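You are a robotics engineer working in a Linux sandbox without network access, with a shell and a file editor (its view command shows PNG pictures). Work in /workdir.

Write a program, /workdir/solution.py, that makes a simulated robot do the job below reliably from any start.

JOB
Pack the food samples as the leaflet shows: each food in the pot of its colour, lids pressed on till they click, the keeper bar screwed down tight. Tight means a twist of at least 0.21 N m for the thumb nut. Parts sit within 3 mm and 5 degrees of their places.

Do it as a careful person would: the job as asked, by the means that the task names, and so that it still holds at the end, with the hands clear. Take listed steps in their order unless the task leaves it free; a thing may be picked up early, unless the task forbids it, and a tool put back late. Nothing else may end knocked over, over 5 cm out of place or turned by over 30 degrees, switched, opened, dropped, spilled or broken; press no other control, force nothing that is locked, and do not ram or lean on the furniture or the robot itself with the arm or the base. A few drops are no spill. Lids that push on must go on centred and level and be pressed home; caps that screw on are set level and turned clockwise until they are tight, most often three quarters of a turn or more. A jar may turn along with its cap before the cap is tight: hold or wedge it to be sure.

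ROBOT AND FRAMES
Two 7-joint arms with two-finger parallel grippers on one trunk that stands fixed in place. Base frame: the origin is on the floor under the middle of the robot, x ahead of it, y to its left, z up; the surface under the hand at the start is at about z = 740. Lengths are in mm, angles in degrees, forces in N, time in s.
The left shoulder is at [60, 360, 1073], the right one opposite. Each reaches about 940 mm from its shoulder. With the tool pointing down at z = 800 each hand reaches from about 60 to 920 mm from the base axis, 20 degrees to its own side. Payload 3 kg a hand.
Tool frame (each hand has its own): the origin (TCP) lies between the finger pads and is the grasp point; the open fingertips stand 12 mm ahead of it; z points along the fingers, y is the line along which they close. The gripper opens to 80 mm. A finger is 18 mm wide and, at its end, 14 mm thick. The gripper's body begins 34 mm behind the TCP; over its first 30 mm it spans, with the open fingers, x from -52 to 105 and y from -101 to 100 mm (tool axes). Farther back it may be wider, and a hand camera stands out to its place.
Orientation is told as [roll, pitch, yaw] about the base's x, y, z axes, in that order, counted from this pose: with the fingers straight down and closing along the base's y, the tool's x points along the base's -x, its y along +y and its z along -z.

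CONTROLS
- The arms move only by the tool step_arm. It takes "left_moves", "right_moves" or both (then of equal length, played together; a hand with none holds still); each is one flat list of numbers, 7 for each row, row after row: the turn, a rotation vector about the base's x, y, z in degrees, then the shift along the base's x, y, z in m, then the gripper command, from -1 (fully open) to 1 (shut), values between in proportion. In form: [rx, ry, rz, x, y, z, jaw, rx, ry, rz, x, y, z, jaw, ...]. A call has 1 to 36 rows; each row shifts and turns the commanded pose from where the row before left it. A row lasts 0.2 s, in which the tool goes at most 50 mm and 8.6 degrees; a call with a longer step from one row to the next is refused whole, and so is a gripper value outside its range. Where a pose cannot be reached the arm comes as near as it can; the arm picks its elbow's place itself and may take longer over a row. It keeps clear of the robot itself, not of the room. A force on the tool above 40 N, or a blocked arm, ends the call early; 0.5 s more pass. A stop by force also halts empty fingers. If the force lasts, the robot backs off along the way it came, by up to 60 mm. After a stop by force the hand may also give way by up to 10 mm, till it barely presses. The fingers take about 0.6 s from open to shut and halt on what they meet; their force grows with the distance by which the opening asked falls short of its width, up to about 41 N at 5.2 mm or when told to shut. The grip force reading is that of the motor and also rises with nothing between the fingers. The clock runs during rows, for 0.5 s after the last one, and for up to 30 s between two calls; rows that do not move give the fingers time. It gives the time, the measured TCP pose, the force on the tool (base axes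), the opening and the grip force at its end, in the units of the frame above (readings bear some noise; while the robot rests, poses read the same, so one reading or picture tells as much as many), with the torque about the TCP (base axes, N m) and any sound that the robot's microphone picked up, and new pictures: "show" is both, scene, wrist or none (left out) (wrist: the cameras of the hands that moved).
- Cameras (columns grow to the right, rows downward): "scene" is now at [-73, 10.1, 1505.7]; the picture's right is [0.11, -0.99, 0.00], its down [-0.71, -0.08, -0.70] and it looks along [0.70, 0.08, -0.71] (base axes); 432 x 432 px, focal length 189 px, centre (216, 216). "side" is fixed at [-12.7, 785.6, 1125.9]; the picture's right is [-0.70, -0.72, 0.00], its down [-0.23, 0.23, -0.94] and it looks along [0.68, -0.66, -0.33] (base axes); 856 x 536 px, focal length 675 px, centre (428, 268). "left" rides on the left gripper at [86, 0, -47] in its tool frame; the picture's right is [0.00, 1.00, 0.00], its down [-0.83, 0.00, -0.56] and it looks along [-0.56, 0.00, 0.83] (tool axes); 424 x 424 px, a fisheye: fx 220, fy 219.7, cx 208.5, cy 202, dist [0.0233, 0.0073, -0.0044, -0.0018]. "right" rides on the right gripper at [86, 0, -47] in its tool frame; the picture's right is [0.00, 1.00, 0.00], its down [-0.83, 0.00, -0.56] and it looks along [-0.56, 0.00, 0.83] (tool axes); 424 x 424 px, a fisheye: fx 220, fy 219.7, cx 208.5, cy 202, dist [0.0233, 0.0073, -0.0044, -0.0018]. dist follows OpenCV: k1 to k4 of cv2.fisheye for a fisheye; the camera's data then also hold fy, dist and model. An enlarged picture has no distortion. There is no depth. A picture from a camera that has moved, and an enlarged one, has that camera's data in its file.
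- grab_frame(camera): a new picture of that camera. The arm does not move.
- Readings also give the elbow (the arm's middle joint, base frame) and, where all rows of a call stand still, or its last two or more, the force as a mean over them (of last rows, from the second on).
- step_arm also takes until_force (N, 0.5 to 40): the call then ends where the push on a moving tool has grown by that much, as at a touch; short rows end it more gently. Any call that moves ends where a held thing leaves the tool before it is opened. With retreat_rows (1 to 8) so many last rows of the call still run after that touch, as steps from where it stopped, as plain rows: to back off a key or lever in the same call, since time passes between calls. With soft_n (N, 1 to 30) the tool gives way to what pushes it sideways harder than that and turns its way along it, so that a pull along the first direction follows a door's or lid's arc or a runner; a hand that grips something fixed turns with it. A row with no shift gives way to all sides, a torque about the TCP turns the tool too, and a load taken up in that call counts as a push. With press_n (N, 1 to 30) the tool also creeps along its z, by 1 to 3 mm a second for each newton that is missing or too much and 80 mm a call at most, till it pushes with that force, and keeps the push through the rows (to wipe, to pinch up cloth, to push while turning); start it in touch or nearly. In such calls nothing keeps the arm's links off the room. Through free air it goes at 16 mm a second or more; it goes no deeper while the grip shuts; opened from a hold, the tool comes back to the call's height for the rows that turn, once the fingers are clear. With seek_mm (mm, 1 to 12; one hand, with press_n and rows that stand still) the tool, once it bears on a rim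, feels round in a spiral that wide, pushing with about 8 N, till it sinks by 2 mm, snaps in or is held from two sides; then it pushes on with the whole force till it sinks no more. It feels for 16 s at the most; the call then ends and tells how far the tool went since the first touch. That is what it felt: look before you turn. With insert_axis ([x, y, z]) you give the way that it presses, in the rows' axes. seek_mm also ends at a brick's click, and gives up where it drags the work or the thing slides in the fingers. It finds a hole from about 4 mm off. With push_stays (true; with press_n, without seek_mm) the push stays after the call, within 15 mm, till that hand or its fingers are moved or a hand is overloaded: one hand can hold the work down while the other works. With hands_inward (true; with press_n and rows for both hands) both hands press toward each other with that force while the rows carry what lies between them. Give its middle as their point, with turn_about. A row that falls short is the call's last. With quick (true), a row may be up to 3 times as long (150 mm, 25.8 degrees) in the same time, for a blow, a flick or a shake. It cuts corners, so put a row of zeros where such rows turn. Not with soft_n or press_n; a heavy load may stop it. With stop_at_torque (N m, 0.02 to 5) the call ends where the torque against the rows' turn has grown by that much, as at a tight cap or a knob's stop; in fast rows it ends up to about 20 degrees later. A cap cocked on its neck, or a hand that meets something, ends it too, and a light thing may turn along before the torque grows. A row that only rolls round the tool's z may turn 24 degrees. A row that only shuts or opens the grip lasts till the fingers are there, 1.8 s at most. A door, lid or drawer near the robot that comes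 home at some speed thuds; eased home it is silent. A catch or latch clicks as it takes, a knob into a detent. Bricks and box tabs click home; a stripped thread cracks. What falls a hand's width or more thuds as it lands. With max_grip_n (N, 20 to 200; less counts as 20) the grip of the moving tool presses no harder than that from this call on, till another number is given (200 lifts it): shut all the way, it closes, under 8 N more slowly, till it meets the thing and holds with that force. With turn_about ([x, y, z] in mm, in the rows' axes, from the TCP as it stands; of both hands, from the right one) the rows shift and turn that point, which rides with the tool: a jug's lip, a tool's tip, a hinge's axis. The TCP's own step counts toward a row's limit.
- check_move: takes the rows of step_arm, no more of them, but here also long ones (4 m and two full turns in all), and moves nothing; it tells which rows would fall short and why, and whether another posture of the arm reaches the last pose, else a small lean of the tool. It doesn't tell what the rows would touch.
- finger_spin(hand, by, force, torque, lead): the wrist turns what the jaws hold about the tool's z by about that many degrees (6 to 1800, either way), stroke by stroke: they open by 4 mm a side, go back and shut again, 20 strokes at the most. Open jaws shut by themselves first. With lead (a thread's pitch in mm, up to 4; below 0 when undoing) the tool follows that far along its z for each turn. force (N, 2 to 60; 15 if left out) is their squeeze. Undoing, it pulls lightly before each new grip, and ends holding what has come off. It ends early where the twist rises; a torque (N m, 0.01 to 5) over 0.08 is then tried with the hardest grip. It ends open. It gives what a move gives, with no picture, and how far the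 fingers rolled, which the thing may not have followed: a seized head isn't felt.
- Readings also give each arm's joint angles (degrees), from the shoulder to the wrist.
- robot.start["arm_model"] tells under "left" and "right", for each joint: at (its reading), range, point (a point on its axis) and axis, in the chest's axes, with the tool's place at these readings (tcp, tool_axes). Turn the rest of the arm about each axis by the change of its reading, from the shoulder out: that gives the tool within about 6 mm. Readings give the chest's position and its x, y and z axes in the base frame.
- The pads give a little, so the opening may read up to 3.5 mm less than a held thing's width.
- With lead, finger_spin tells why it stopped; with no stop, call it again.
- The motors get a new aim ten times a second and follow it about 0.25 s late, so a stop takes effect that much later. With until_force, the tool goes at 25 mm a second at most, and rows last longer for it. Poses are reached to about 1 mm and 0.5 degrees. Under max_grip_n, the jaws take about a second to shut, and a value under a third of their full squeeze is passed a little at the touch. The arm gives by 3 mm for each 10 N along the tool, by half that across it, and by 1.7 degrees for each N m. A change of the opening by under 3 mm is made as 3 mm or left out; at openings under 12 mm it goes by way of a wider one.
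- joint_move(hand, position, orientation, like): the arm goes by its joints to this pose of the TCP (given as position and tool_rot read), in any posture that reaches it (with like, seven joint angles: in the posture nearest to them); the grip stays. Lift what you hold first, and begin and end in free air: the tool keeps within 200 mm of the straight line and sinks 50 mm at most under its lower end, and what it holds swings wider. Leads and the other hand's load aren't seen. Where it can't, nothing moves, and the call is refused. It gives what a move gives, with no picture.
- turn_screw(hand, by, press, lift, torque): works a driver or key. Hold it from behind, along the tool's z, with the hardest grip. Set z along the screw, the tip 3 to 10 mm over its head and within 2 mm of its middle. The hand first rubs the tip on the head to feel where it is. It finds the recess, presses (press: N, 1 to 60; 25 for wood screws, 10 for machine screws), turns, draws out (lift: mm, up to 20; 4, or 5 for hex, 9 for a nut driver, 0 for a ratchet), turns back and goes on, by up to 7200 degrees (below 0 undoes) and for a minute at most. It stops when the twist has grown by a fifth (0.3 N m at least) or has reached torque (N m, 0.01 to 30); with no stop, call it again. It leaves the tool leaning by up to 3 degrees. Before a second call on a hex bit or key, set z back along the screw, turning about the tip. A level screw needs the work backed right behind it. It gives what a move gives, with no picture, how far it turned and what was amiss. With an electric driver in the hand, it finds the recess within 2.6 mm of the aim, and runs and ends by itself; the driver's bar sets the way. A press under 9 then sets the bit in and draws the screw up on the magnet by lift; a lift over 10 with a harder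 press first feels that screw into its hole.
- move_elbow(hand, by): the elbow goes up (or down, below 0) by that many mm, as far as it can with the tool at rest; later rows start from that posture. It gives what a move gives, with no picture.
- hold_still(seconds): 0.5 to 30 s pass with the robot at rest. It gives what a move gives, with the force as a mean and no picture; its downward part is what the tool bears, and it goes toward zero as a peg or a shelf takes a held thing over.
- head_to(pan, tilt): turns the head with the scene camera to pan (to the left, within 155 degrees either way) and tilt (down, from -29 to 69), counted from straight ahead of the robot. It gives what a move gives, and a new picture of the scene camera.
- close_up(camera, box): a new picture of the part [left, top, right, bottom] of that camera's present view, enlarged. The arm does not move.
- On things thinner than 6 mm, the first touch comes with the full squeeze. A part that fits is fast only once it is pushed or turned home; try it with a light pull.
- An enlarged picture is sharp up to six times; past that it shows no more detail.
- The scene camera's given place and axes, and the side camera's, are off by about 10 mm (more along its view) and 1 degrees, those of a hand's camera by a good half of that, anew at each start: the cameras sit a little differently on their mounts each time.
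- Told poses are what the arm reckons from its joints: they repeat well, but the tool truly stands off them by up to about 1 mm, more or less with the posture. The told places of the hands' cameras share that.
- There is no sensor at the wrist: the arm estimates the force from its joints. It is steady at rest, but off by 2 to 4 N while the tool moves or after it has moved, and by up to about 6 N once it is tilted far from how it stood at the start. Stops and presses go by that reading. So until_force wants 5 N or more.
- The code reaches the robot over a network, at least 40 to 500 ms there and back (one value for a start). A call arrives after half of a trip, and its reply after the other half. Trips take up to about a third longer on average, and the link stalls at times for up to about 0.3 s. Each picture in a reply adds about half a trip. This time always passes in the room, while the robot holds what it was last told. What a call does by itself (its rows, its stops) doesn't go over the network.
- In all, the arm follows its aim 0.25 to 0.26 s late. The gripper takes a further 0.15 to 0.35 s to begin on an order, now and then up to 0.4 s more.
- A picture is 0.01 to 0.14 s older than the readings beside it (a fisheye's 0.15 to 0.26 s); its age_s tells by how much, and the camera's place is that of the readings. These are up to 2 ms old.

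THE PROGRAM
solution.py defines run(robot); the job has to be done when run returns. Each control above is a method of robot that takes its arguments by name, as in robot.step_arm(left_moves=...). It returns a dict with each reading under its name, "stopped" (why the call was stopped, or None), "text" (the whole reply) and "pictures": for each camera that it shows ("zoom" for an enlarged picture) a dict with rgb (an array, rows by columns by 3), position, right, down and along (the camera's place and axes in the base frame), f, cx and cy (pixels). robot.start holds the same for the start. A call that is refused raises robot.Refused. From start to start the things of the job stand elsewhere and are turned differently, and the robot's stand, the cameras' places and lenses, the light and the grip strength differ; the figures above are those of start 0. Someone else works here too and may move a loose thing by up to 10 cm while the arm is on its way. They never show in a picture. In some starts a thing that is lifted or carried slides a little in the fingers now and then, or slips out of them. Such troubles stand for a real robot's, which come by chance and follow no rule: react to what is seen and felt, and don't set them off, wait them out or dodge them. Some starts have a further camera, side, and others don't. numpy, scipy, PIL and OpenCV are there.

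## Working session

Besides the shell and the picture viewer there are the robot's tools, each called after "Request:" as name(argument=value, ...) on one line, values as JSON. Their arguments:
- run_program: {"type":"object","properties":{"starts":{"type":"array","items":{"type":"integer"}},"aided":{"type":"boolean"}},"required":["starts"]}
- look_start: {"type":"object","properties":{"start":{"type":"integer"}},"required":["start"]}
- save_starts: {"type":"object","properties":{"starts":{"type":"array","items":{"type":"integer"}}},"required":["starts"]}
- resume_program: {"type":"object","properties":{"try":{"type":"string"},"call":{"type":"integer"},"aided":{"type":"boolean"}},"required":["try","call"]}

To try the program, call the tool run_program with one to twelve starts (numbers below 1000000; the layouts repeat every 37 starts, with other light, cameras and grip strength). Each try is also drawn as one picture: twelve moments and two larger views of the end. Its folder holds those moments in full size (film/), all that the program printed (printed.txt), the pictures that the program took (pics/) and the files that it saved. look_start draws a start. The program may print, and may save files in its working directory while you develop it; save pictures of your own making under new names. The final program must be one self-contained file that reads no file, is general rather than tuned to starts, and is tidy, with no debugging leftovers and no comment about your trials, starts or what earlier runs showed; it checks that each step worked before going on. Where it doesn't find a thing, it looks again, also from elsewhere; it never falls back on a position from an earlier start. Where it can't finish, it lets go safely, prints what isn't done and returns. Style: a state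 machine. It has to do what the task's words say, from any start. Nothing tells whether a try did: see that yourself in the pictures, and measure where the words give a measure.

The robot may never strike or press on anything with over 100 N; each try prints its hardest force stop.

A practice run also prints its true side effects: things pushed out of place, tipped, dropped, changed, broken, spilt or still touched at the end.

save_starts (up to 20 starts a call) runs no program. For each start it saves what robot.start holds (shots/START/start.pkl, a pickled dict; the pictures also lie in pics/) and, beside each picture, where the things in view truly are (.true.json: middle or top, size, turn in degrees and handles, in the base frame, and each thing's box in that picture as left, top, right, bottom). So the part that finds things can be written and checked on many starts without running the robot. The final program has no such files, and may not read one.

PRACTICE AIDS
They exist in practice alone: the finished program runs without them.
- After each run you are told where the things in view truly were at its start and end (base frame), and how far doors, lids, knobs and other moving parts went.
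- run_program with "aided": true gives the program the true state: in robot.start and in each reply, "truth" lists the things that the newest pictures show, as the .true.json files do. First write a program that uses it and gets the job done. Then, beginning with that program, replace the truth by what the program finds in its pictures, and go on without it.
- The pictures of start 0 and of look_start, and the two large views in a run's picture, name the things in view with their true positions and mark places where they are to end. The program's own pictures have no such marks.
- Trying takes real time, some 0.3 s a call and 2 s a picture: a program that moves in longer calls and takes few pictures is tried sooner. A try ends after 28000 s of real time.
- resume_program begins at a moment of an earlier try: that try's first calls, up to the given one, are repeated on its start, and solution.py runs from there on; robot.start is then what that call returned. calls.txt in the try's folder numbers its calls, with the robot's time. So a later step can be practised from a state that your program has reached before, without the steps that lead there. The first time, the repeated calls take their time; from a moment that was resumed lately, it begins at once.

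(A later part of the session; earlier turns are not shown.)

```bash
cd /workdir; ls; wc -l src/*; cat src/f_plan*
```

```text
ba0.pkl
ba0.py
ba1.py
build.py
cal1.pkl
cal12.pkl
cal20.pkl
cal24.pkl
cal25.pkl
cal34.pkl
cal5.pkl
cal8.pkl
col0.py
dev_collect.py
dev_wrap.py
e1.py
e10.py
e11.py
e12.py
e13.py
e14.py
e15.py
e16.py
e17.py
e18.py
e2.py
e3.py
e4.py
e5.py
e6.py
e7.py
e8.py
e9.py
ed.py
ends.py
far.pkl
far2.pkl
final.py
final_v1.py
final_v2.py
final_v3.py
foods.pkl
lf0.py
lf1.py
lf2.py
lg.sh
lib0.py
lib1.py
main.py
meas.py
mont.py
n0.py
n1.py
n2.py
n3.py
n4.py
n5.py
n6.py
n7.py
n8.py
n9.py
nuthand.pkl
nutpairs.pkl
nuts.py
nutup.pkl
off.py
pics
pics.py
pots.pkl
probe.py
runs
sg1.pkl
sg12.pkl
sg20.pkl
sg24.pkl
sg25.pkl
sg34.pkl
sg5.pkl
sg8.pkl
shots
solution.py
src
src_v1
src_v10
src_v11
src_v12
src_v2
src_v3
src_v4
src_v5
src_v6
src_v7
src_v8
src_v9
start0
t1.py
t10.py
t11.py
t11bar.txt
t11bar2.txt
t12.py
t13.py
t2.py
t20.py
t21.py
t22.py
t23.py
t24.py
t25.py
t26.py
t27.py
t28.py
t29.py
t3.py
t30.py
t31.py
t32.py
t33.py
t34.py
t35.py
t36.py
t37.py
t38.py
t39.py
t4.py
t40.py
t41.py
t42.py
t43.py
t44.py
t45.py
t5.py
t6.py
t60.py
t61.py
t62.py
t63.py
t64.py
t65.py
t66.py
t67.py
t68.py
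t69.py
t7.py
t70.py
t71.py
t72.py
t73.py
t74.py
t75.py
t76.py
t77.py
t78.py
t79.py
t8.py
t80.py
t9.py
tr.py
truth.py
v.png
v2.png
vis0.py
x1.py
x10.py
x11.py
x12.py
x13.py
x14.py
x15.py
x16.py
x17.py
x2.py
x3.py
x4.py
x5.py
x6.py
x7.py
x8.py
x9.py
xdrop.py
xnut.py
   104 src/a_head.py
   215 src/b_arm.py
   141 src/c_view.py
   204 src/d_shapes.py
   606 src/e_bench.py
   324 src/f_plan.py
   655 src/g_job.py
  2249 total

# ---------------------------------------------------------------- planning

# tips: height of the fingertips over the part's foot; spare: how much wider than the part the jaws open
Grip = namedtuple("Grip", "tips spare force")
GRIPS = {"pot": Grip(29.5, 16, 25), "food": Grip(9.5, 17, None), "lid": Grip(2.5, 14, 200),
         "bar": Grip(3.0, 16, 200), "nut": Grip(6.5, 14, 30)}
LEANS = (0, 6, -6, 12, -12, 18, -18, 24, -24, 30, 36, 42)
RIGHTING_LEANS = (0, -12, 12, -21, 24, -27, -30, -36, 36, 48, 54, 57, 60)
EDGE_TILTS = {"pot": 34, "lid": 7, "nut": 16}   # from which a part settles on its round side
SKEWS = (0, 12, -12, 24, -24, 32, -32)          # of the jaws, for a far bar or a part that is hemmed in
CANTS = (21, 27, 30)                            # for taking a pot by its wall
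WALL_OPENING = 54.0
HOVER = 100.0           # the camera looks from this far behind a grasp
CARRY_FOOT = TABLE + STUD_TOP + 16
RELEASE_SPARE = 8.0
RELAY_COST = 12.0
FULL_STRETCH = 11.0     # how much nearer to its limits an arm goes for a part that it can get in no other way
DETOURS = ((0, 0), (0, 50), (70, 0), (70, 50), (-80, 0), (-80, 50), (150, 0), (150, 60), (-160, 50),
           (250, 60), (250, 150))       # by how much a way is drawn in toward the shoulder, and raised

Stance = namedtuple("Stance", "cost pose")
Plan = namedtuple("Plan", "cost arm pick place stop")    # stop: where it is set down on the way, or None


def clearance(pose, gap, cloud, load=None):
    """Distance between the cloud and the hand, with what it carries: (part, its frame in the tool's)."""
    frame = pose.frame
    near = cloud[(np.abs(cloud[:, :2] - pose.p[:2]) < 230).all(1) & (cloud[:, 2] > pose.p[2] - 90)]
    boxes = np.array(BODY_BOXES + finger_boxes(gap), float)
    body = boxes[:len(BODY_BOXES)] * frame.axes[2]
    least = min(pose.p[2] + body.min(1).sum(1).min() - TABLE - 4, 50.0)
    pairs = [(frame.into(near), boxes)]
    if load:
        hull = load[0].shape.hull
        pairs.append(((frame @ load[1]).into(near), np.array([[hull.min(0), hull.max(0)]])))
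    for points, bounds in pairs if len(near) else ():
        outside = np.maximum(np.maximum(bounds[:, 0] - points[:, None], points[:, None] - bounds[:, 1]), 0)
        least = min(least, np.sqrt((outside * outside).sum(2).min()))
    return float(least)


def grasp_pose(part, frame, yaw, lean, cant=0.0):
    """The pose in which the jaws take the part, as it stands at this frame."""
    if cant:                                # the far finger dips behind the near wall of a pot
        pose, side = Pose(frame.p + 45 * UP, yaw, lean, cant), np.sign(cant)
        return replace(pose, p=pose.frame.out([0, side * (2.5 - WALL_OPENING / 2), 8 - FINGERTIP])
                       - side * 19.5 * turn(yaw)[:, 1])
    tilt, tips = np.radians(lean), GRIPS[part.kind].tips
    if part.slanting:
        tips = max(part.height / 2 - 3, tips)
    elif part.upset and part.pitch < 180:   # by its round side, or else by its faces
        tips = part.height / 2 - 8 if abs(wrap(yaw - frame.yaw, 180)) < 45 else part.height - 14
    elif part.upset and part.kind == "nut":     # its rim is lower by the collar
        tips -= 4
    height = tips + FINGERTIP * np.cos(tilt) + 9 * abs(np.sin(tilt))
    return Pose(frame.p + height * UP + 7 * np.sin(tilt) * turn(yaw)[:, 0], yaw, lean)


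def level_pose(held, place, yaw):
    """The pose in which a part, held like this in the tool frame, stands level at the place."""
    lean = float(np.degrees(np.arctan2(held.axes[0, 2], -held.axes[2, 2])))
    return Pose(place - Pose(np.zeros(3), yaw, lean).frame.out(held.p), yaw, lean)


def grip_width(part, frame, yaw):
    skew = turn(yaw - frame.yaw)
    if part.kind == "bar":
        return (2 * part.radius + 14 * abs(skew[1, 0])) / abs(skew[0, 0])
    return float(np.ptp(part.shape.hull @ skew[:, 1]))


def grip_opening(part, frame, pose):
    return WALL_OPENING if pose.cant else min(grip_width(part, frame, pose.yaw) + GRIPS[part.kind].spare, 80.0)


def turned_over(part, held, lean):
    """A held round part's pitch, and its frame in the tool's, once the tool has this lean."""
    tool = Pose(np.zeros(3), 0, lean).frame
    middle, axis = (tool @ held).out(part.shape.middle), (tool @ held).axes @ part.shape.axis
    pitch = int(round(np.degrees(np.arctan2(np.hypot(axis[0], axis[1]), axis[2]))))
    frame = Frame.at(*(middle - tipped(part.form, pitch).middle), np.degrees(np.arctan2(axis[1], axis[0])))
    return pitch, tool.inverse() @ frame


class Planner:
    """Chooses arms, grasps and ways."""

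    def __init__(self, bench, arms):
        self.bench, self.arms = bench, arms
        self.failed = []        # (arm, pose) in which the present step has gone wrong

    def rate(self, arm, pose, gap, cloud, lean_cost, spare=0.0):
        """The cost of working in this pose; None if it is out of reach or too tight."""
        ways = [pose.backed(HOVER), pose.raised(60)]
        if not all(arm.reaches(p, spare) for p in [pose] + ways):
            return None
        room = min(clearance(p, gap, cloud) for p in [pose, pose.backed(15), pose.backed(40)] + ways)
        if room < (1.5 if spare else 2.5):
            return None
        failures = sum(other is arm and apart(old.p, pose.p) < 30 and abs(old.yaw - pose.yaw) < 25
                       and abs(old.lean - pose.lean) < 9 for other, old in self.failed)
        return (lean_cost * abs(pose.lean) + 30 * max(1 - room / 12, 0) ** 2 + 0.01 * abs(arm.roll(pose))
                + 15 * failures)

    def picks(self, arm, part, frame, lean, cloud, skews=(0,), spare=0.0):
        """The ways to take the part with this lean.  With spare, the arm may go nearer to its limits."""
        one_way = part.kind == "bar" or part.slanting and part.kind != "pot"
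        period = 180 if one_way else 90 if part.shape.period else 15
        stances = []
        for yaw in (yaw for skew in skews for yaw in arm.yaws(frame.p, frame.yaw + skew, period)):
            pose, width = grasp_pose(part, frame, yaw, lean), grip_width(part, frame, yaw)
            cost = self.rate(arm, pose, grip_opening(part, frame, pose), cloud, 0.3, spare)
            if cost is not None:
                askew = (2.0 if part.kind == "bar" else 0.6) * abs(width - 2 * part.radius)
                stances.append(Stance(cost + askew, pose))
        return stances

    def wall_picks(self, arm, pot, cloud):
        """The last resort for a pot that stands too far off, or too near the leaflet, to get the jaws round it."""
        stances = []
        for side, swing, cant in product((1, -1), spread(48, 6), CANTS):
            pose = grasp_pose(pot, pot.frame, arm.bearing(pot.frame.p) + swing - 90 * side, 0, side * cant)
            cost = self.rate(arm, pose, WALL_OPENING, cloud, 0, FULL_STRETCH)
            if cost is not None:
                stances.append(Stance(cost + 50 + 0.1 * (cant + abs(swing)), pose))
        return stances

    def places(self, arm, part, seat, lean, cloud):
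        """The ways to put the part on its seat with this lean."""
        stances = []
        for yaw in arm.yaws(seat.p, seat.yaw, 180 if part.kind == "bar" else 10):
            pose = grasp_pose(part, seat, yaw, lean)
            if part.kind == "nut" and (lean or abs(arm.roll(pose) - arm.roll_range.mean()) > 50):
                continue
            cost = self.rate(arm, pose, 2 * part.radius + RELEASE_SPARE, cloud, 0.4 if part.kind == "food" else 1.0)
            if cost is not None:
                stances.append(Stance(cost, pose))
        return stances

    @staticmethod
    def pair(arm, part, frame, seat, picks, places):
        """The best plan out of these picks and places."""
        def cost(pick, place):
            swing = place.pose.yaw - pick.pose.yaw
            askew = part.shape.period and abs(wrap(frame.yaw + swing - seat.yaw, part.shape.period)) > 1
            return pick.cost + place.cost + 0.01 * (abs(swing) + abs(pick.pose.yaw - arm.pose.yaw)) + 5 * askew

        plans = [Plan(cost(pick, place), arm, pick.pose, place.pose, None) for pick in picks for place in places]
        return min(plans, key=lambda plan: plan.cost, default=None)

    def direct(self, part, frame, seat, cloud, places):
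        best = None
        for (arm, lean), stances in places.items():
            if best is None or min(stance.cost for stance in stances) + 0.3 * abs(lean) < best.cost:
                plan = self.pair(arm, part, frame, seat, self.picks(arm, part, frame, lean, cloud), stances)
                if plan and (best is None or plan.cost < best.cost):
                    best = plan
        return best

    def free_spots(self, part, cloud):
        """Empty places to set the part down on, the near and roomy ones first.  Food stays on its tray."""
        bench = self.bench
        if part.kind == "food" and bench.tray:
            spots = [(spot, np.inf) for spot in bench.tray.out(lattice(spread(84, 21), spread(44, 22), [TRAY_FLOOR]))]
            cloud = cloud[cloud[:, 2] > TABLE + TRAY_SIZE[2] + 1]
        else:
            spots = bench.spots
        yaws = part.frame.yaw + np.arange(0, 180, 45 if part.kind == "bar" else 180)
        (wanted, weight), rated = (110, 10) if part.pitch else (40, 4), []
        for frame, margin in ((Frame.at(*spot, yaw), margin) for spot, margin in spots for yaw in yaws):
            gaps = np.maximum(np.abs(frame.into(cloud)) - part.shape.size / 2, 0)
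            room = min(np.hypot(gaps[:, 0], gaps[:, 1]).min(), margin - 10)
            if room > 20:
                rated.append((apart(frame.p, part.frame.p) - weight * min(room, wanted), frame))
        return [frame for _, frame in sorted(rated, key=lambda entry: entry[0])]

    def relay(self, part, seat, cloud, places, limit=np.inf, spare=0.0):
        """A plan that first takes the part to a spot from which it can be seated well."""
        skews = SKEWS if part.kind == "bar" else (0,) if part.shape.period else (0, 3, 6, 9, 12)
        picks = {(arm, lean): self.picks(arm, part, part.frame, lean, cloud, skews, spare)
                 for lean in LEANS for arm in self.arms}
        for arm in self.arms if spare and part.kind == "pot" else ():
            picks[arm, 0] += self.wall_picks(arm, part, cloud)
        picks = {key: sorted(stances, key=lambda stance: stance.cost)[:4] for key, stances in picks.items() if stances}
        order = sorted(picks, key=lambda key: picks[key][0].cost)[:4]
        easiest = min(stance.cost for stances in places.values() for stance in stances)
        good = {key: stances for key, stances in places.items() if min(s.cost for s in stances) < easiest + 3}
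        best, found = None, 0
        for stop in self.free_spots(part, cloud) if order else ():
            onward = self.direct(part, stop, seat, cloud, good)
            for arm, lean in order if onward else ():
                landings = self.picks(arm, part, stop, lean, cloud)
                plan = self.pair(arm, part, part.frame, stop, picks[arm, lean], landings)
                cost = plan.cost - 0.3 * abs(lean) + onward.cost + RELAY_COST if plan else np.inf
                found += bool(plan)
                if cost < (best.cost if best else limit):
                    best = plan._replace(cost=cost, stop=stop)
            if found > 24:
                break
        return best

    def put_down(self, arm, part, held, yaw, spots, cloud):
        """The pose and the spot for setting down a part that is held like this; None if there are none."""
        def cost(pose):
            mouth = (pose.frame @ held).yaw - arm.bearing(pose.p) - 180     # a lying pot is to face the arm
            rating = self.rate(arm, pose, 2 * part.radius + 2 * RELEASE_SPARE, cloud, 0)
            return np.inf if rating is None else (rating + 0.01 * abs(pose.yaw - yaw)
                                                  + 0.05 * abs(wrap(mouth)) * (part.pitch > 45))

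        for spot in spots:
            first = spot.yaw - (level_pose(held, spot.p, 0).frame @ held).yaw
            pose = min((level_pose(held, spot.p, yaw) for yaw in
                        arm.yaws(spot.p, first, 180 if part.kind == "bar" else 30)), key=cost)
            if cost(pose) < 10:
                return pose, spot
        return None

    def righting(self, part):
        """A plan that takes an upset part to a free spot, turned toward upright as far as the room allows."""
        cloud, options = self.bench.obstacles(part), []
        for arm, lean in product(self.arms, RIGHTING_LEANS):
            picks = self.picks(arm, part, part.frame, lean, cloud, *((SKEWS, 1.0) if part.slanting else ()))
            for pick in sorted(picks, key=lambda pick: pick.cost)[:4]:
                for last_lean in RIGHTING_LEANS:
                    pitch, held = turned_over(part, pick.pose.frame.inverse() @ part.frame, last_lean)
                    tilt = wrap(pitch, 90)      # what is left for it to fall by when it is let go
                    steady = abs(tilt) < (EDGE_TILTS[part.kind] if pitch - tilt == 90 else 34)
                    if steady and pitch - tilt < part.pitch + 45 and clearance(
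                            level_pose(held, TABLE * UP, 0), 0, NO_POINTS) > 5:
                        cost = pick.cost + 0.3 * abs(last_lean) + pitch - tilt + abs(tilt)
                        options.append((cost, arm, pick.pose, replace(part, pitch=pitch), held))
        spots = self.free_spots(part, cloud)[:40:2]
        for cost, arm, pick, turned, held in sorted(options, key=lambda option: option[0])[:30]:
            landing = self.put_down(arm, turned, held, pick.yaw, spots, cloud)
            if landing:
                return Plan(cost, arm, pick, *landing)
        return None

    def plan(self, part, seat, beneath):
        """How to bring the part to its seat, or at least nearer to it.  beneath: what it is put on."""
        if part.upset:
            return self.righting(part)
        cloud, above = self.bench.obstacles(part), self.bench.obstacles(part, *beneath)
        places = {(arm, lean): self.places(arm, part, seat, lean, above) for lean in LEANS for arm in self.arms}
        places = {key: stances for key, stances in places.items() if stances}
        if not places:
            return None
        best = self.direct(part, part.frame, seat, cloud, places)
        easiest = min(stance.cost for stances in places.values() for stance in stances)
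        if best is None or best.cost > easiest + RELAY_COST + 4:
            best = self.relay(part, seat, cloud, places, best.cost if best else np.inf) or best
        return best or self.relay(part, seat, cloud, places, spare=FULL_STRETCH)

    def follow(self, plan, part):
        """The plan with its grasp set on the part's newest frame; None if that grasp will not do."""
        yaw = plan.pick.yaw
        if part.shape.period:
            skews = SKEWS if part.kind == "bar" or part.slanting else (0,)
            yaw += min((wrap(part.frame.yaw + skew - yaw, 90) for skew in skews), key=abs)
        pose = grasp_pose(part, part.frame, yaw, plan.pick.lean, plan.pick.cant)
        rating = self.rate(plan.arm, pose, grip_opening(part, part.frame, pose), self.bench.obstacles(part),
                           0, FULL_STRETCH + 2)
        if rating is None or apart(pose.p, plan.pick.p) > 15:
            return None
        return plan._replace(pick=pose)

    def delivery(self, plan, part, held, place, beneath):
        """The yaw at which the part, held like this, is best put on the place; None if none will do."""
        cloud, planned = self.bench.obstacles(part, *beneath), plan.place.yaw
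        if part.kind == "bar":
            askew = place.yaw - (level_pose(held, place.p, planned).frame @ held).yaw
            yaws = plan.arm.yaws(place.p, planned + askew, 180)
        else:
            yaws = plan.arm.yaws(place.p, planned, 10)
        return next((yaw for yaw in sorted(yaws, key=lambda yaw: abs(yaw - planned)) if self.rate(
            plan.arm, level_pose(held, place.p, yaw), plan.arm.gap + RELEASE_SPARE, cloud, 0, 3) is not None), None)

    def lay_by(self, plan, part, held):
        """The plan changed to putting the held part down on a free spot; None if none is in reach."""
        cloud = self.bench.obstacles(part)
        landing = self.put_down(plan.arm, part, held, plan.arm.pose.yaw, self.free_spots(part, cloud), cloud)
        return landing and Plan(plan.cost, plan.arm, plan.pick, *landing)

    def pressing(self, lid):
        """A plan whose pose sets the shut fingertips on the middle of a seated lid; None if there is none."""
        cloud = self.bench.obstacles(*self.bench.lids, *self.bench.pots.values())
        top, plans = lid.frame.p + (lid.height + 1) * UP, []
        for arm, lean in product(self.arms, LEANS[:8]):
            for yaw in arm.yaws(top, 0, 15):
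                pose = Pose(top, yaw, lean).backed(FINGERTIP).raised(9 * abs(np.sin(np.radians(lean))))
                cost = self.rate(arm, pose, 0, cloud, 1.0)
                if cost is not None:
                    plans.append(Plan(cost + 0.01 * apart(arm.pose.p, top), arm, pose, pose, None))
        return min(plans, key=lambda plan: plan.cost, default=None)

    def vantage(self, arm, point, height, swing=0.0, lean=0.0):
        """A pose that high over the point from which the arm's camera sees it; None if there is none."""
        bearing, tilt, cloud = arm.bearing(point), np.radians(lean), self.bench.obstacles()
        camera = Pose(np.zeros(3), 0, lean).frame.out(CAMERA)
        ahead = -camera[0] - (height + camera[2]) * np.tan(np.radians(22) - tilt)
        for back in (*range(0, 240, 20), -20, -40, -60):
            pose = Pose(point + height * UP + ahead * turn(bearing + swing)[:, 0] - back * turn(bearing)[:, 0],
                        bearing + swing, lean)
            if arm.reaches(pose) and clearance(pose, 80, cloud) > 25:
                return pose
        return None

    def route(self, arm, goal, load=None):
        """Poses by way of which the arm gets to the goal through free air."""
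        cloud = self.bench.obstacles(*(load[:1] if load else ()))
        gap = max(arm.gap, arm.opening)
        needed = min(14.0, *(clearance(pose, gap, cloud, load) - 1 for pose in (arm.pose, goal)))
        spare = 5 if arm.reaches(arm.pose, 5) and arm.reaches(goal, 5) else 16

        for share, (back, rise) in product((1.0, 0.5), DETOURS):     # share: of the lean that is kept on the way
            ways = [arm.drawn_in(replace(end, lean=share * end.lean), back).raised(rise)
                    for end in (arm.pose, goal) if back or rise] + [goal]
            poses = [pose for a, b in zip([arm.pose] + ways, ways) for pose in a.steps_to(b, 20, 8)]
            if all(arm.reaches(pose, spare) for pose in poses) and all(
                    clearance(pose, gap, cloud, load) > max(needed, 0.5) for pose in poses):
                return ways
        return None
```

```bash
cd /workdir; cat src/g_job* | head -520
```

```text
# ---------------------------------------------------------------- the job

class State(Enum):
    SURVEY = auto()
    CALIBRATE = auto()
    CHOOSE = auto()
    SEARCH = auto()
    APPROACH = auto()
    GRASP = auto()
    CARRY = auto()
    SET_DOWN = auto()
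    SEAT = auto()
    PRESS = auto()
    CHECK = auto()
    PRESS_AGAIN = auto()
    SPIN = auto()
    TIGHTEN = auto()
    INSPECT = auto()
    RECOVER = auto()
    GIVE_UP = auto()
    DONE = auto()


Step = namedtuple("Step", "kind colour")
STEPS = ([Step(kind, colour) for kind in ("pot", "food", "lid") for colour in WELLS]
         + [Step("bar", None), Step("nut", None)])
SURVEY_SPOTS = {"right": ((690, -200), (430, -250)), "left": ((430, 130), (690, 130), (690, 470), (430, 470))}
SEARCH_SPOTS = lattice([430, 630, 830], [-400, -150, 100, 350, 600], [TABLE])
CALIBRATION_VIEWS = ((0, 0), (60, -10), (-60, -10), (0, -25), (0, 20))      # swing, lean
SEATS = {"pot": WELL_FLOOR, "food": POT_RIM - 7.5, "lid": LID_SEAT, "bar": BAR_SEAT, "nut": BAR_SEAT + 10}
NEAR = 28.0             # the last look is taken from this far behind a grasp
SHIFTS = [(0.0, 0.0, 0.0)] + [(x, y, 0.0) for x, y, _ in np.vstack([ring(1.2, 0, 6), ring(2.4, 0, 12)])]
TWISTS = [(0.0, 0.0, angle) for angle in (0, 1.2, -1.2, 2.4, -2.4, 3.6, -3.6)]
RIMS = {"pot": [(CARRIER_TOP, SHIFTS)], "lid": [(POT_RIM, SHIFTS)], "nut": [(STUD_TOP, SHIFTS)],
        "bar": [(STUD_TOP, SHIFTS), (PIN_TOP, TWISTS)]}
THREAD_LEAD = 1.25
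TIGHT, FIRM, HARDEST = 0.3, 0.46, 0.6      # twists of the nut, in N m
MOST_SETBACKS = 8       # in one step


class Job:
    """The state machine: each state is the method of its name, and returns the next state."""

    def __init__(self, robot):
        self.robot = robot
        self.arms = [Arm(robot, side) for side in ("right", "left")]
        self.bench = Bench([arm.shoulder for arm in self.arms])
        self.planner = Planner(self.bench, self.arms)
        self.todo = list(STEPS)
        self.views = []
        self.part = self.plan = None
        self.last_places = []   # where the part may be, if it is out of sight
        self.held = None        # the part's frame in the tool's, while it is in the jaws
        self.first_fit = None   # how it showed there before it was lifted
        self.grip_gap = 0.0
        self.loose_lids = []    # seated lids that have not been heard to click
        self.failed_state = None
        self.setbacks = self.attempts = 0

    def run(self, state=State.SURVEY):
        while state is not State.DONE:
            try:
                state = self.enter(state)
            except (Trouble, self.robot.Refused) as trouble:
                print(f"{state.name.lower()}: {trouble}")
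                self.setbacks, self.failed_state = self.setbacks + 1, state
                state = State.RECOVER if self.setbacks <= MOST_SETBACKS else State.GIVE_UP

    def enter(self, state):
        return getattr(self, state.name.lower())()

    # ------------------------------------------------------------ helpers

    @property
    def arm(self):
        return self.plan.arm

    @property
    def seat_frame(self):
        kind, colour = self.todo[0]
        return self.bench.carrier @ Frame.at(*WELLS.get(colour, (0, 0)), SEATS[kind])

    @property
    def beneath(self):
        """The parts that the present one is put on."""
        bench, (kind, colour) = self.bench, self.todo[0]
        return {"pot": [], "bar": bench.lids, "nut": [bench.bar]}.get(kind, [bench.pots.get(colour)])

    @property
    def foot(self):
        """Height of the held part's foot above the table."""
        return self.arm.tool.out(self.held.p)[2] - TABLE

    @property
    def holding(self):
        return (self.held is not None and self.arm.squeeze > 0.9
                and abs(self.arm.gap - self.grip_gap) < min(5, self.grip_gap / 2))

    def load(self, arm):
        return (self.part, self.held) if self.held and arm is self.arm else None

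    def move(self, arm, goal):
        arm.untwist()
        ways = self.planner.route(arm, goal, self.load(arm))
        if ways is None:
            raise Trouble(f"the {arm.side} arm finds no free way")
        arm.go(*ways)

    def park(self, arms):
        for arm in arms:
            if np.linalg.norm(arm.pose.p - arm.rest.p) > 10:
                self.move(arm, arm.rest)

    def travel(self, arm, goal):
        """Send this arm to the goal, once the other one is out of the way."""
        self.park(other for other in self.arms if other is not arm)
        self.move(arm, goal)

    def look(self, arm):
        """A picture in which what the hand carries is masked."""
        view = arm.look()
        if self.load(arm):
            view.hide((view.tool @ self.held).out(self.part.shape.hull))
        return view

    def views_of(self, point):
        """Pictures of this place, one after the other, from all sides that an arm can reach."""
        arms = [self.arm] if self.held else sorted(self.arms, key=lambda arm: apart(arm.pose.p, point))
        past_bar = 150.0 * (self.held is not None and self.part.kind == "bar")
        for swing, side in ((0, 1), (50, -1), (-50, 1)):
            for arm in arms:
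                target = np.array([*point[:2], TABLE]) + side * past_bar * turn(arm.bearing(point) + swing)[:, 1]
                pose = self.planner.vantage(arm, target, 210, swing, -10)
                if pose and apart(pose.p, target) < 120 and self.planner.route(arm, pose, self.load(arm)):
                    self.travel(arm, pose)
                    yield self.look(arm)
                    break

    def find_carrier_again(self):
        if not any(self.bench.locate_carrier(view) for view in self.views_of(self.bench.carrier.p)):
            raise Trouble("the carrier is not in sight")

    def sighted(self, view, frame, sure):
        """Take up a new measure of the part.  False if the planned grasp no longer suits it."""
        part = self.part
        note("sight", part.name, frame.p, frame.p - part.frame.p, frame.yaw, sure)
        if not sure:
            self.lose_sight(part.frame.p)
            self.bench.update([view])
            raise Trouble(f"the {part.name} is not where it was")
        part.frame, part.seen_from = frame, np.linalg.norm(frame.p - view.eye.p)
        plan = self.planner.follow(self.plan, part)
        self.plan = plan or self.plan
        return plan is not None

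    def lose_sight(self, *places):
        self.last_places, self.held = list(places), None
        self.part.frame, self.part.pitch, self.part.strayed = None, 0, True

    def take(self):
        """Shut the jaws round the part.  Returns a picture of that, and the part's frame in the tool's."""
        arm, part, pick = self.arm, self.part, self.plan.pick
        width = grip_width(part, part.frame, pick.yaw)
        if part.kind == "food":
            arm.pinch(2 * part.radius)
        else:
            arm.jaws(0, max_grip_n=GRIPS[part.kind].force)
        note("gripped", arm.gap, width, arm.squeeze, arm.tool.p - pick.p)
        if arm.squeeze < GENTLE or not min(width, 2 * part.radius) - 6 < arm.gap < width + 4:
            raise Trouble(f"the jaws do not hold the {part.name}")
        view = arm.look()
        yaw = part.frame.yaw if part.shape.period else pick.yaw
        skew = wrap(pick.yaw - yaw, 90)     # the closing jaws may have turned it by as much
        guess = part.frame @ Frame.at(0, 0, 0, yaw - part.frame.yaw)
        fit = part.track(view, guess, 3, np.linspace(0, skew, 1 + int(abs(skew) / 2)))
        held = view.tool.inverse() @ fit.frame
        if part.kind in ("nut", "food"):    # the jaws hide much of it, and shift it only along their own line
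            held = held.moved(0.7 * (view.tool.into(part.frame.p) - held.p) * [1, 0, 0])
        if part.kind == "food":             # squeezed out of its shape, it lies midway between them
            held = held.moved(-held.p * [0, 1, 0])
        note("held", held.p, fit.frame.p - part.frame.p, fit.frame.yaw - yaw, fit.support, fit.count)
        return view, held

    def take_by_wall(self):
        """Likewise for a pot's wall: the pot tips till it hangs along the fingers."""
        self.arm.jaws(0, max_grip_n=GRIPS["pot"].force)
        note("wall", self.arm.gap)
        if not 2 < self.arm.gap < 8:
            raise Trouble(f"the jaws do not hold the wall of the {self.part.name}")
        return self.arm.look(), Frame(np.array([0, np.copysign(23, self.plan.pick.cant), 42]), FINGERS_DOWN)

    def follow_slide(self, view):
        """Take up how the part has moved in the jaws since it was gripped."""
        first = self.first_fit
        fit = self.part.track_in_hand(view, first.frame, 0.8 * first.support)
        slide = fit.frame @ first.frame.inverse()
        shift = np.linalg.norm(slide.out(self.held.p) - self.held.p)
        swing = np.degrees(Rotation.from_matrix(slide.axes).magnitude())
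        note("in hand", slide.out(self.held.p) - self.held.p, swing, first.support, fit.support, fit.count, self.arm.gap)
        if fit.support > 0.7 * first.support and (shift > 1.5 or swing > 2.5):
            self.held, self.first_fit = slide @ self.held, first._replace(frame=fit.frame)

    def holding_pose(self, place, height, hop=(0.0, 0.0, 0.0)):
        """The pose in which the held part stands level over the place, its foot at this height."""
        point = np.array([place.p[0] + hop[0], place.p[1] + hop[1], TABLE + height])
        return level_pose(self.held, point, self.plan.place.yaw + hop[2])

    def aim(self, place):
        """Suit the planned placing to how the part really lies in the jaws."""
        yaw = self.planner.delivery(self.plan, self.part, self.held, place, [] if self.plan.stop else self.beneath)
        if yaw is None:
            raise Trouble(f"held like this, the {self.part.name} cannot be put in its place")
        self.plan = self.plan._replace(place=replace(self.plan.place, yaw=yaw))

    def find_way_in(self, place, rim, hops, offset):
        """Lower the part past a rim, trying small hops till it sinks.  Returns the offset that worked."""
        arm = self.arm
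        for hop in hops:
            goal = self.holding_pose(place, rim + 2.5, offset + hop)
            if self.foot > rim + 12 and arm.feel(goal.raised(5)) or arm.settle(goal):
                raise Trouble(f"something is in the way of the {self.part.name}")
            met = arm.sink(7, 1.5, until_force=6)
            if self.foot > rim - 3 and (not met or self.foot < rim - 1.5):
                arm.sink(6, 1.5, until_force=12 if met else 6)
            note("hop", np.array(hop), self.foot - rim, (arm.tool.p - goal.p)[:2], np.array(arm.reading("wrist_force")))
            if self.foot < rim - 2.5:
                return offset + hop
            arm.sink(-4, 4)
        raise Trouble(f"the {self.part.name} does not find its way in")

    def let_go(self, spare=RELEASE_SPARE + 1):
        arm = self.arm
        push = arm.reading("wrist_force")[2]
        if push > 6:
            arm.sink(-0.3 * (push - 2), 3.0)
        self.part.frame, self.part.seen_from = arm.tool @ self.held, np.inf
        self.held, wide = None, arm.gap + spare
        if self.part.upset:             # it settles between the jaws
            arm.jaws(arm.gap + 5)
            arm.call("hold_still", seconds=1.5)
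        arm.jaws(wide)
        note("released", np.array(arm.reading("wrist_force")), arm.gap, arm.sounds)
        self.withdraw()

    def withdraw(self):
        self.arm.go(self.arm.pose.backed(12), stride=6)
        self.arm.go(self.arm.pose.backed(HOVER - 12), stride=30)

    def in_place(self, view):
        """Whether this view shows the present part where it belongs."""
        bench, part = self.bench, self.part
        bench.locate_carrier(view)
        if part.kind == "food":
            return bench.filled(view, self.beneath[0])
        frame, score = bench.measure(view, replace(part, seated=True), self.seat_frame, 5)
        note("check", part.name, frame.p - self.seat_frame.p, score)
        return score > (0.3 if part.kind == "pot" else 0.5) and apart(frame.p, self.seat_frame.p) < 4

    def next_step(self):
        self.todo.pop(0)
        self.planner.failed, self.last_places = [], []
        self.setbacks = self.attempts = 0
        return State.CHOOSE

    def stroke(self, height):
        """Turn the nut a little, with a light push that keeps the carrier still.

        Returns the twist that it took, and whether the pads have slid on it.
        """
        arm = self.arm
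        if arm.settle(Pose(np.array([*self.bench.carrier.p[:2], height]), arm.pose.yaw)):
            raise Trouble("something is in the way to the thumb nut")
        slack, twists = arm.twist, []
        arm.jaws(0, max_grip_n=200)
        if abs(arm.gap - self.grip_gap) > 4:
            raise Trouble("the jaws do not hold the thumb nut")
        gripped_at = arm.pose.p[2]
        arm.sink(6, 3)
        while len(twists) < 10 and max(twists, default=slack) < slack + HARDEST:
            arm.send([np.array([0, 0, -2.5, 0, 0, 0])])
            twists.append(arm.twist)
        slid = gripped_at - arm.pose.p[2] > 1.4
        note("stroke", arm.pose.yaw, np.array(twists) - slack, gripped_at - arm.pose.p[2], arm.reading("wrist_force")[2], arm.sounds.count("pop"), arm.sounds.count("snap"))
        arm.jaws(44)
        twist = np.mean(sorted(twists)[-3:]) - (slack + arm.twist) / 2
        arm.sink(-6, 6)
        return twist, slid

    # ------------------------------------------------------------ states

    def survey(self):
        """Look over the table with both hands, balance their colours and find the carrier."""
        for arm in self.arms:
            arm.go(arm.pose.at_height(SURVEY_HEIGHT))
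        self.views = []
        for arm in self.arms:
            views = []
            for x, y in SURVEY_SPOTS[arm.side]:
                arm.go(Pose(np.array([x, y, SURVEY_HEIGHT]), 12.0 * self.setbacks * (-1) ** self.setbacks))
                views.append(arm.look())
            arm.go(arm.rest)
            if arm.lens.gain is None:
                arm.lens.gain = TABLE_COLOUR / table_colour(views)
            self.views += views
        for view in self.views:
            view.refresh()
        self.bench.carrier = find_carrier(self.views)
        if self.bench.carrier is None:
            raise Trouble("the carrier is not in sight")
        self.bench.find_furniture(self.views)
        return State.CALIBRATE

    def calibrate(self):
        """Learn how each camera sits on its hand from views of the carrier, then find the parts."""
        bench = self.bench
        for arm in self.arms:
            views, frames = [], []
            for swing, lean in CALIBRATION_VIEWS:
                pose = self.planner.vantage(arm, bench.carrier.out([0, 0, CARRIER_TOP]), 165, swing, lean)
                if pose:
                    self.travel(arm, pose)
                    view = arm.look()
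                    fit = fit_empty_carrier(view, bench.carrier, 32)
                    note("calib view", swing, lean, fit.support, fit.count)
                    if fit.support > 0.5:
                        views.append(view)
                        frames.append(fit.frame)
            carrier, miss = calibrate(arm.lens, views, frames) if len(views) > 2 else (None, np.inf)
            note("calib", arm.side, miss, arm.lens.error, carrier and carrier.p, carrier and carrier.yaw)
            if miss > 0.5:
                arm.lens.error = np.zeros(7)
                raise Trouble(f"the {arm.side} camera does not agree with itself")
            bench.carrier = carrier
        for view in self.views:
            view.refresh()
        bench.find_furniture(self.views)
        bench.update(self.views)
        bench.find_spots(self.views)
        self.views, self.setbacks = [], 0
        return State.CHOOSE

    def choose(self):
        """Take up the leaflet's next step."""
        if self.loose_lids:
            return State.PRESS_AGAIN
        if not self.todo:
            return State.INSPECT
        bench, (kind, colour) = self.bench, self.todo[0]
        if kind == "lid":
            self.part = min((lid for lid in bench.lids if not lid.seated),
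                            key=lambda lid: apart(lid.frame.p, bench.carrier.p) if lid.frame else np.inf)
        else:
            self.part = {"pot": bench.pots.get(colour), "food": bench.foods.get(colour),
                         "bar": bench.bar, "nut": bench.nut}[kind]
        if self.part.seated:            # the nut is on its thread
            return State.TIGHTEN
        return State.APPROACH if self.part.frame else State.SEARCH

    def search(self):
        """Look for the part round the place where it was, then all over the table, then for a faint sign of it."""
        bench, part = self.bench, self.part
        likely = self.last_places + ([bench.tray.p] if part.kind == "food" and bench.tray else [])
        spots = likely + sorted(filter(bench.open_to_arms, SEARCH_SPOTS),
                                key=lambda spot: min((apart(spot, place) for place in likely), default=0))
        for arm in self.arms:
            arm.opening = 80.0
        for spot, least in [*product(spots, [0.1]), *product(likely, [0.05])]:
            views = list(self.views_of(spot))
            if views and part.kind == "food":
                bench.find_tray(views)
            bench.update(views, part)
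            if part.frame and apart(part.frame.p, spot) > 50:
                views += self.views_of(part.frame.p)
            score = bench.make_out(views, part) if part.frame else 0.0
            if score < 0.15 and part.kind in ("pot", "lid", "nut"):
                bench.find_askew(views, part, spot, max(1.3 * score * bool(part.frame), least))
            if part.frame:
                return State.APPROACH
        print(f"the {part.name} is nowhere to be seen")
        others = part.kind == "lid" and any(lid.frame and not lid.seated for lid in bench.lids)
        return State.CHOOSE if others else State.GIVE_UP

    def approach(self):
        """Plan the move of the part and look at it from above the grasp."""
        bench, part = self.bench, self.part
        self.attempts += 1
        plan = self.planner.plan(part, self.seat_frame, self.beneath)
        if plan is None or self.attempts > 2 * MOST_SETBACKS:
            self.lose_sight(part.frame.p)
            raise Trouble(f"no arm can bring the {part.name} to its place")
        self.plan = plan
        note("plan", part.name, part.pitch, plan.arm.side, plan.cost, plan.pick, plan.place, plan.stop and plan.stop.p)
        self.arm.opening = grip_opening(part, part.frame, plan.pick)
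        self.travel(self.arm, plan.pick.backed(HOVER))
        view = self.arm.look()
        bench.update([view])
        frame, score = bench.measure(view, part, part.frame, 8)
        note("score", score)
        sure = score > (0.25 if part.kind == "food" else 0.4)
        return State.GRASP if self.sighted(view, frame, sure) else State.APPROACH

    def grasp(self):
        """Go down round the part, look once more, take it and lift it."""
        arm, part = self.arm, self.part
        if arm.feel(self.plan.pick.backed(NEAR)):
            raise Trouble(f"something is in the way to the {part.name}")
        view, pitch = arm.look(), part.pitch
        if part.kind == "nut" and pitch in (0, 180):
            part.pitch = 180 if collar_shows(view, part.frame) else 0
        fit = part.track(view, part.frame, 4)
        note("support", fit.support, fit.count)
        if part.pitch != pitch or not self.sighted(view, fit.frame, fit.support > 0.45):
            arm.go(arm.pose.backed(HOVER - NEAR))
            return State.APPROACH
        pick = self.plan.pick
        if arm.feel(pick.backed(NEAR - 5)) or arm.feel(pick):
            raise Trouble(f"something is in the way to the {part.name}")
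        view, self.held = self.take_by_wall() if pick.cant else self.take()
        self.grip_gap = arm.gap
        self.first_fit = None if part.kind == "food" or part.pitch else part.track_in_hand(view, self.held, 0.0)
        arm.go(pick.raised(12), stride=6)
        arm.go(pick.raised(CARRY_FOOT - part.frame.out(part.shape.hull)[:, 2].min()), stride=30)
        if part.frame.axes[2, 2] < np.cos(np.radians(3)):      # it lay askew: it is put down and taken anew
            self.plan = self.planner.lay_by(self.plan, part, self.held) or self.plan
        return State.CARRY

    def carry(self):
        """Bring the part over its place and see how it lies in the jaws and where the place now is."""
        arm, part, place = self.arm, self.part, self.plan.stop or self.seat_frame
        if part.upset:
            part.pitch, self.held = turned_over(part, self.held, self.plan.place.lean)
        self.aim(place)
        self.travel(arm, self.holding_pose(place, CARRY_FOOT - TABLE))
        view = arm.look()
        if not self.holding:
            raise Trouble(f"the {part.name} has slipped out")
        if self.first_fit:
            self.follow_slide(view)
        if self.plan.stop:
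            return State.SET_DOWN
        view.hide((view.tool @ self.held).out(part.shape.hull))
        if not self.bench.locate_carrier(view):
            self.find_carrier_again()
            self.aim(self.seat_frame)
            self.travel(arm, self.holding_pose(self.seat_frame, CARRY_FOOT - TABLE))
        elif apart(place.p, self.seat_frame.p) > 6:
            raise Trouble("the carrier has been moved")
        self.aim(self.seat_frame)
        return State.SEAT

    def set_down(self):
        """Put the part on the spot from which it is taken up anew; if tipped, it comes to rest by itself."""
        arm, part, stop = self.arm, self.part, self.plan.stop
        if arm.feel(self.holding_pose(stop, stop.p[2] - TABLE + 9)):
            raise Trouble(f"something is in the way of the {part.name}")
        arm.sink(9.5, 1.5, until_force=6)
        note("set down", self.foot, np.array(arm.reading("wrist_force")))
        self.let_go(2 * RELEASE_SPARE)
        part.frame = Frame.at(*part.frame.p[:2], stop.p[2], part.frame.yaw)
        part.pitch = 90 * round(part.pitch / 90)
        if part.pitch == 90:            # it may roll
            self.lose_sight(stop.p)
            return State.SEARCH
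        return State.APPROACH

    def seat(self):
        """Lower the part into its place, past each rim that it has to find."""
        arm, part, place = self.arm, self.part, self.seat_frame
        arm.sounds = ""
        if part.kind == "food":
            if arm.settle(self.holding_pose(place, SEATS["food"])):
                raise Trouble(f"the {part.name} does not go into its pot")
        else:
            offset = np.zeros(3)
            for rim, hops in RIMS[part.kind]:
                offset = self.find_way_in(place, rim, hops, offset)
            rest = SEATS[part.kind] + {"nut": 7, "lid": 1}.get(part.kind, 0)
            arm.sink(self.foot - rest - 3, 4, until_force=TOUCH + 4)
            before = np.inf
            while rest + 1.5 < self.foot < before - 0.5:        # the joints' friction may pass for a touch
                before = self.foot
                arm.sink(before - rest + 3, 1.5, until_force=TOUCH)
            note("down", self.foot - rest, np.array(arm.reading("wrist_force")))
            if abs(self.foot - rest - 0.4) > (4.0 if part.kind == "nut" else 2.6):
                raise Trouble(f"the {part.name} does not come to rest in its place")
        if not self.holding:
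            raise Trouble(f"the {part.name} has slipped out")
        if part.kind == "lid":
            return State.PRESS
        if part.kind == "nut":
            return State.SPIN
        self.let_go()
        return State.CHECK

    def press(self):
        """Push the lid home till it clicks."""
        arm = self.arm
        for _ in range(14):
            if "snap" in arm.sounds:
                self.let_go()
                return State.CHECK
            if arm.reading("wrist_force")[2] > 33 or self.foot < LID_SEAT - 6:
                break
            arm.sink(1.5, 1.0)
            note("press", self.foot - LID_SEAT, np.array(arm.reading("wrist_force")), arm.sounds)
        raise Trouble("the lid does not click")

    def check(self):
        """See that the part sits where it belongs, from elsewhere too if there is doubt."""
        part = self.part
        if not (self.in_place(self.arm.look()) or any(map(self.in_place, self.views_of(self.seat_frame.p)))):
            self.lose_sight(self.seat_frame.p, self.plan.pick.p)
            raise Trouble(f"the {part.name} is not in its place")
        part.frame, part.seated = self.seat_frame, True
        if part.kind == "food":
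            part.frame = part.frame.moved((POT_FLOOR - SEATS["food"]) * UP)
        if part.kind == "lid" and "snap" not in self.arm.sounds:
            self.loose_lids.append(part)
```

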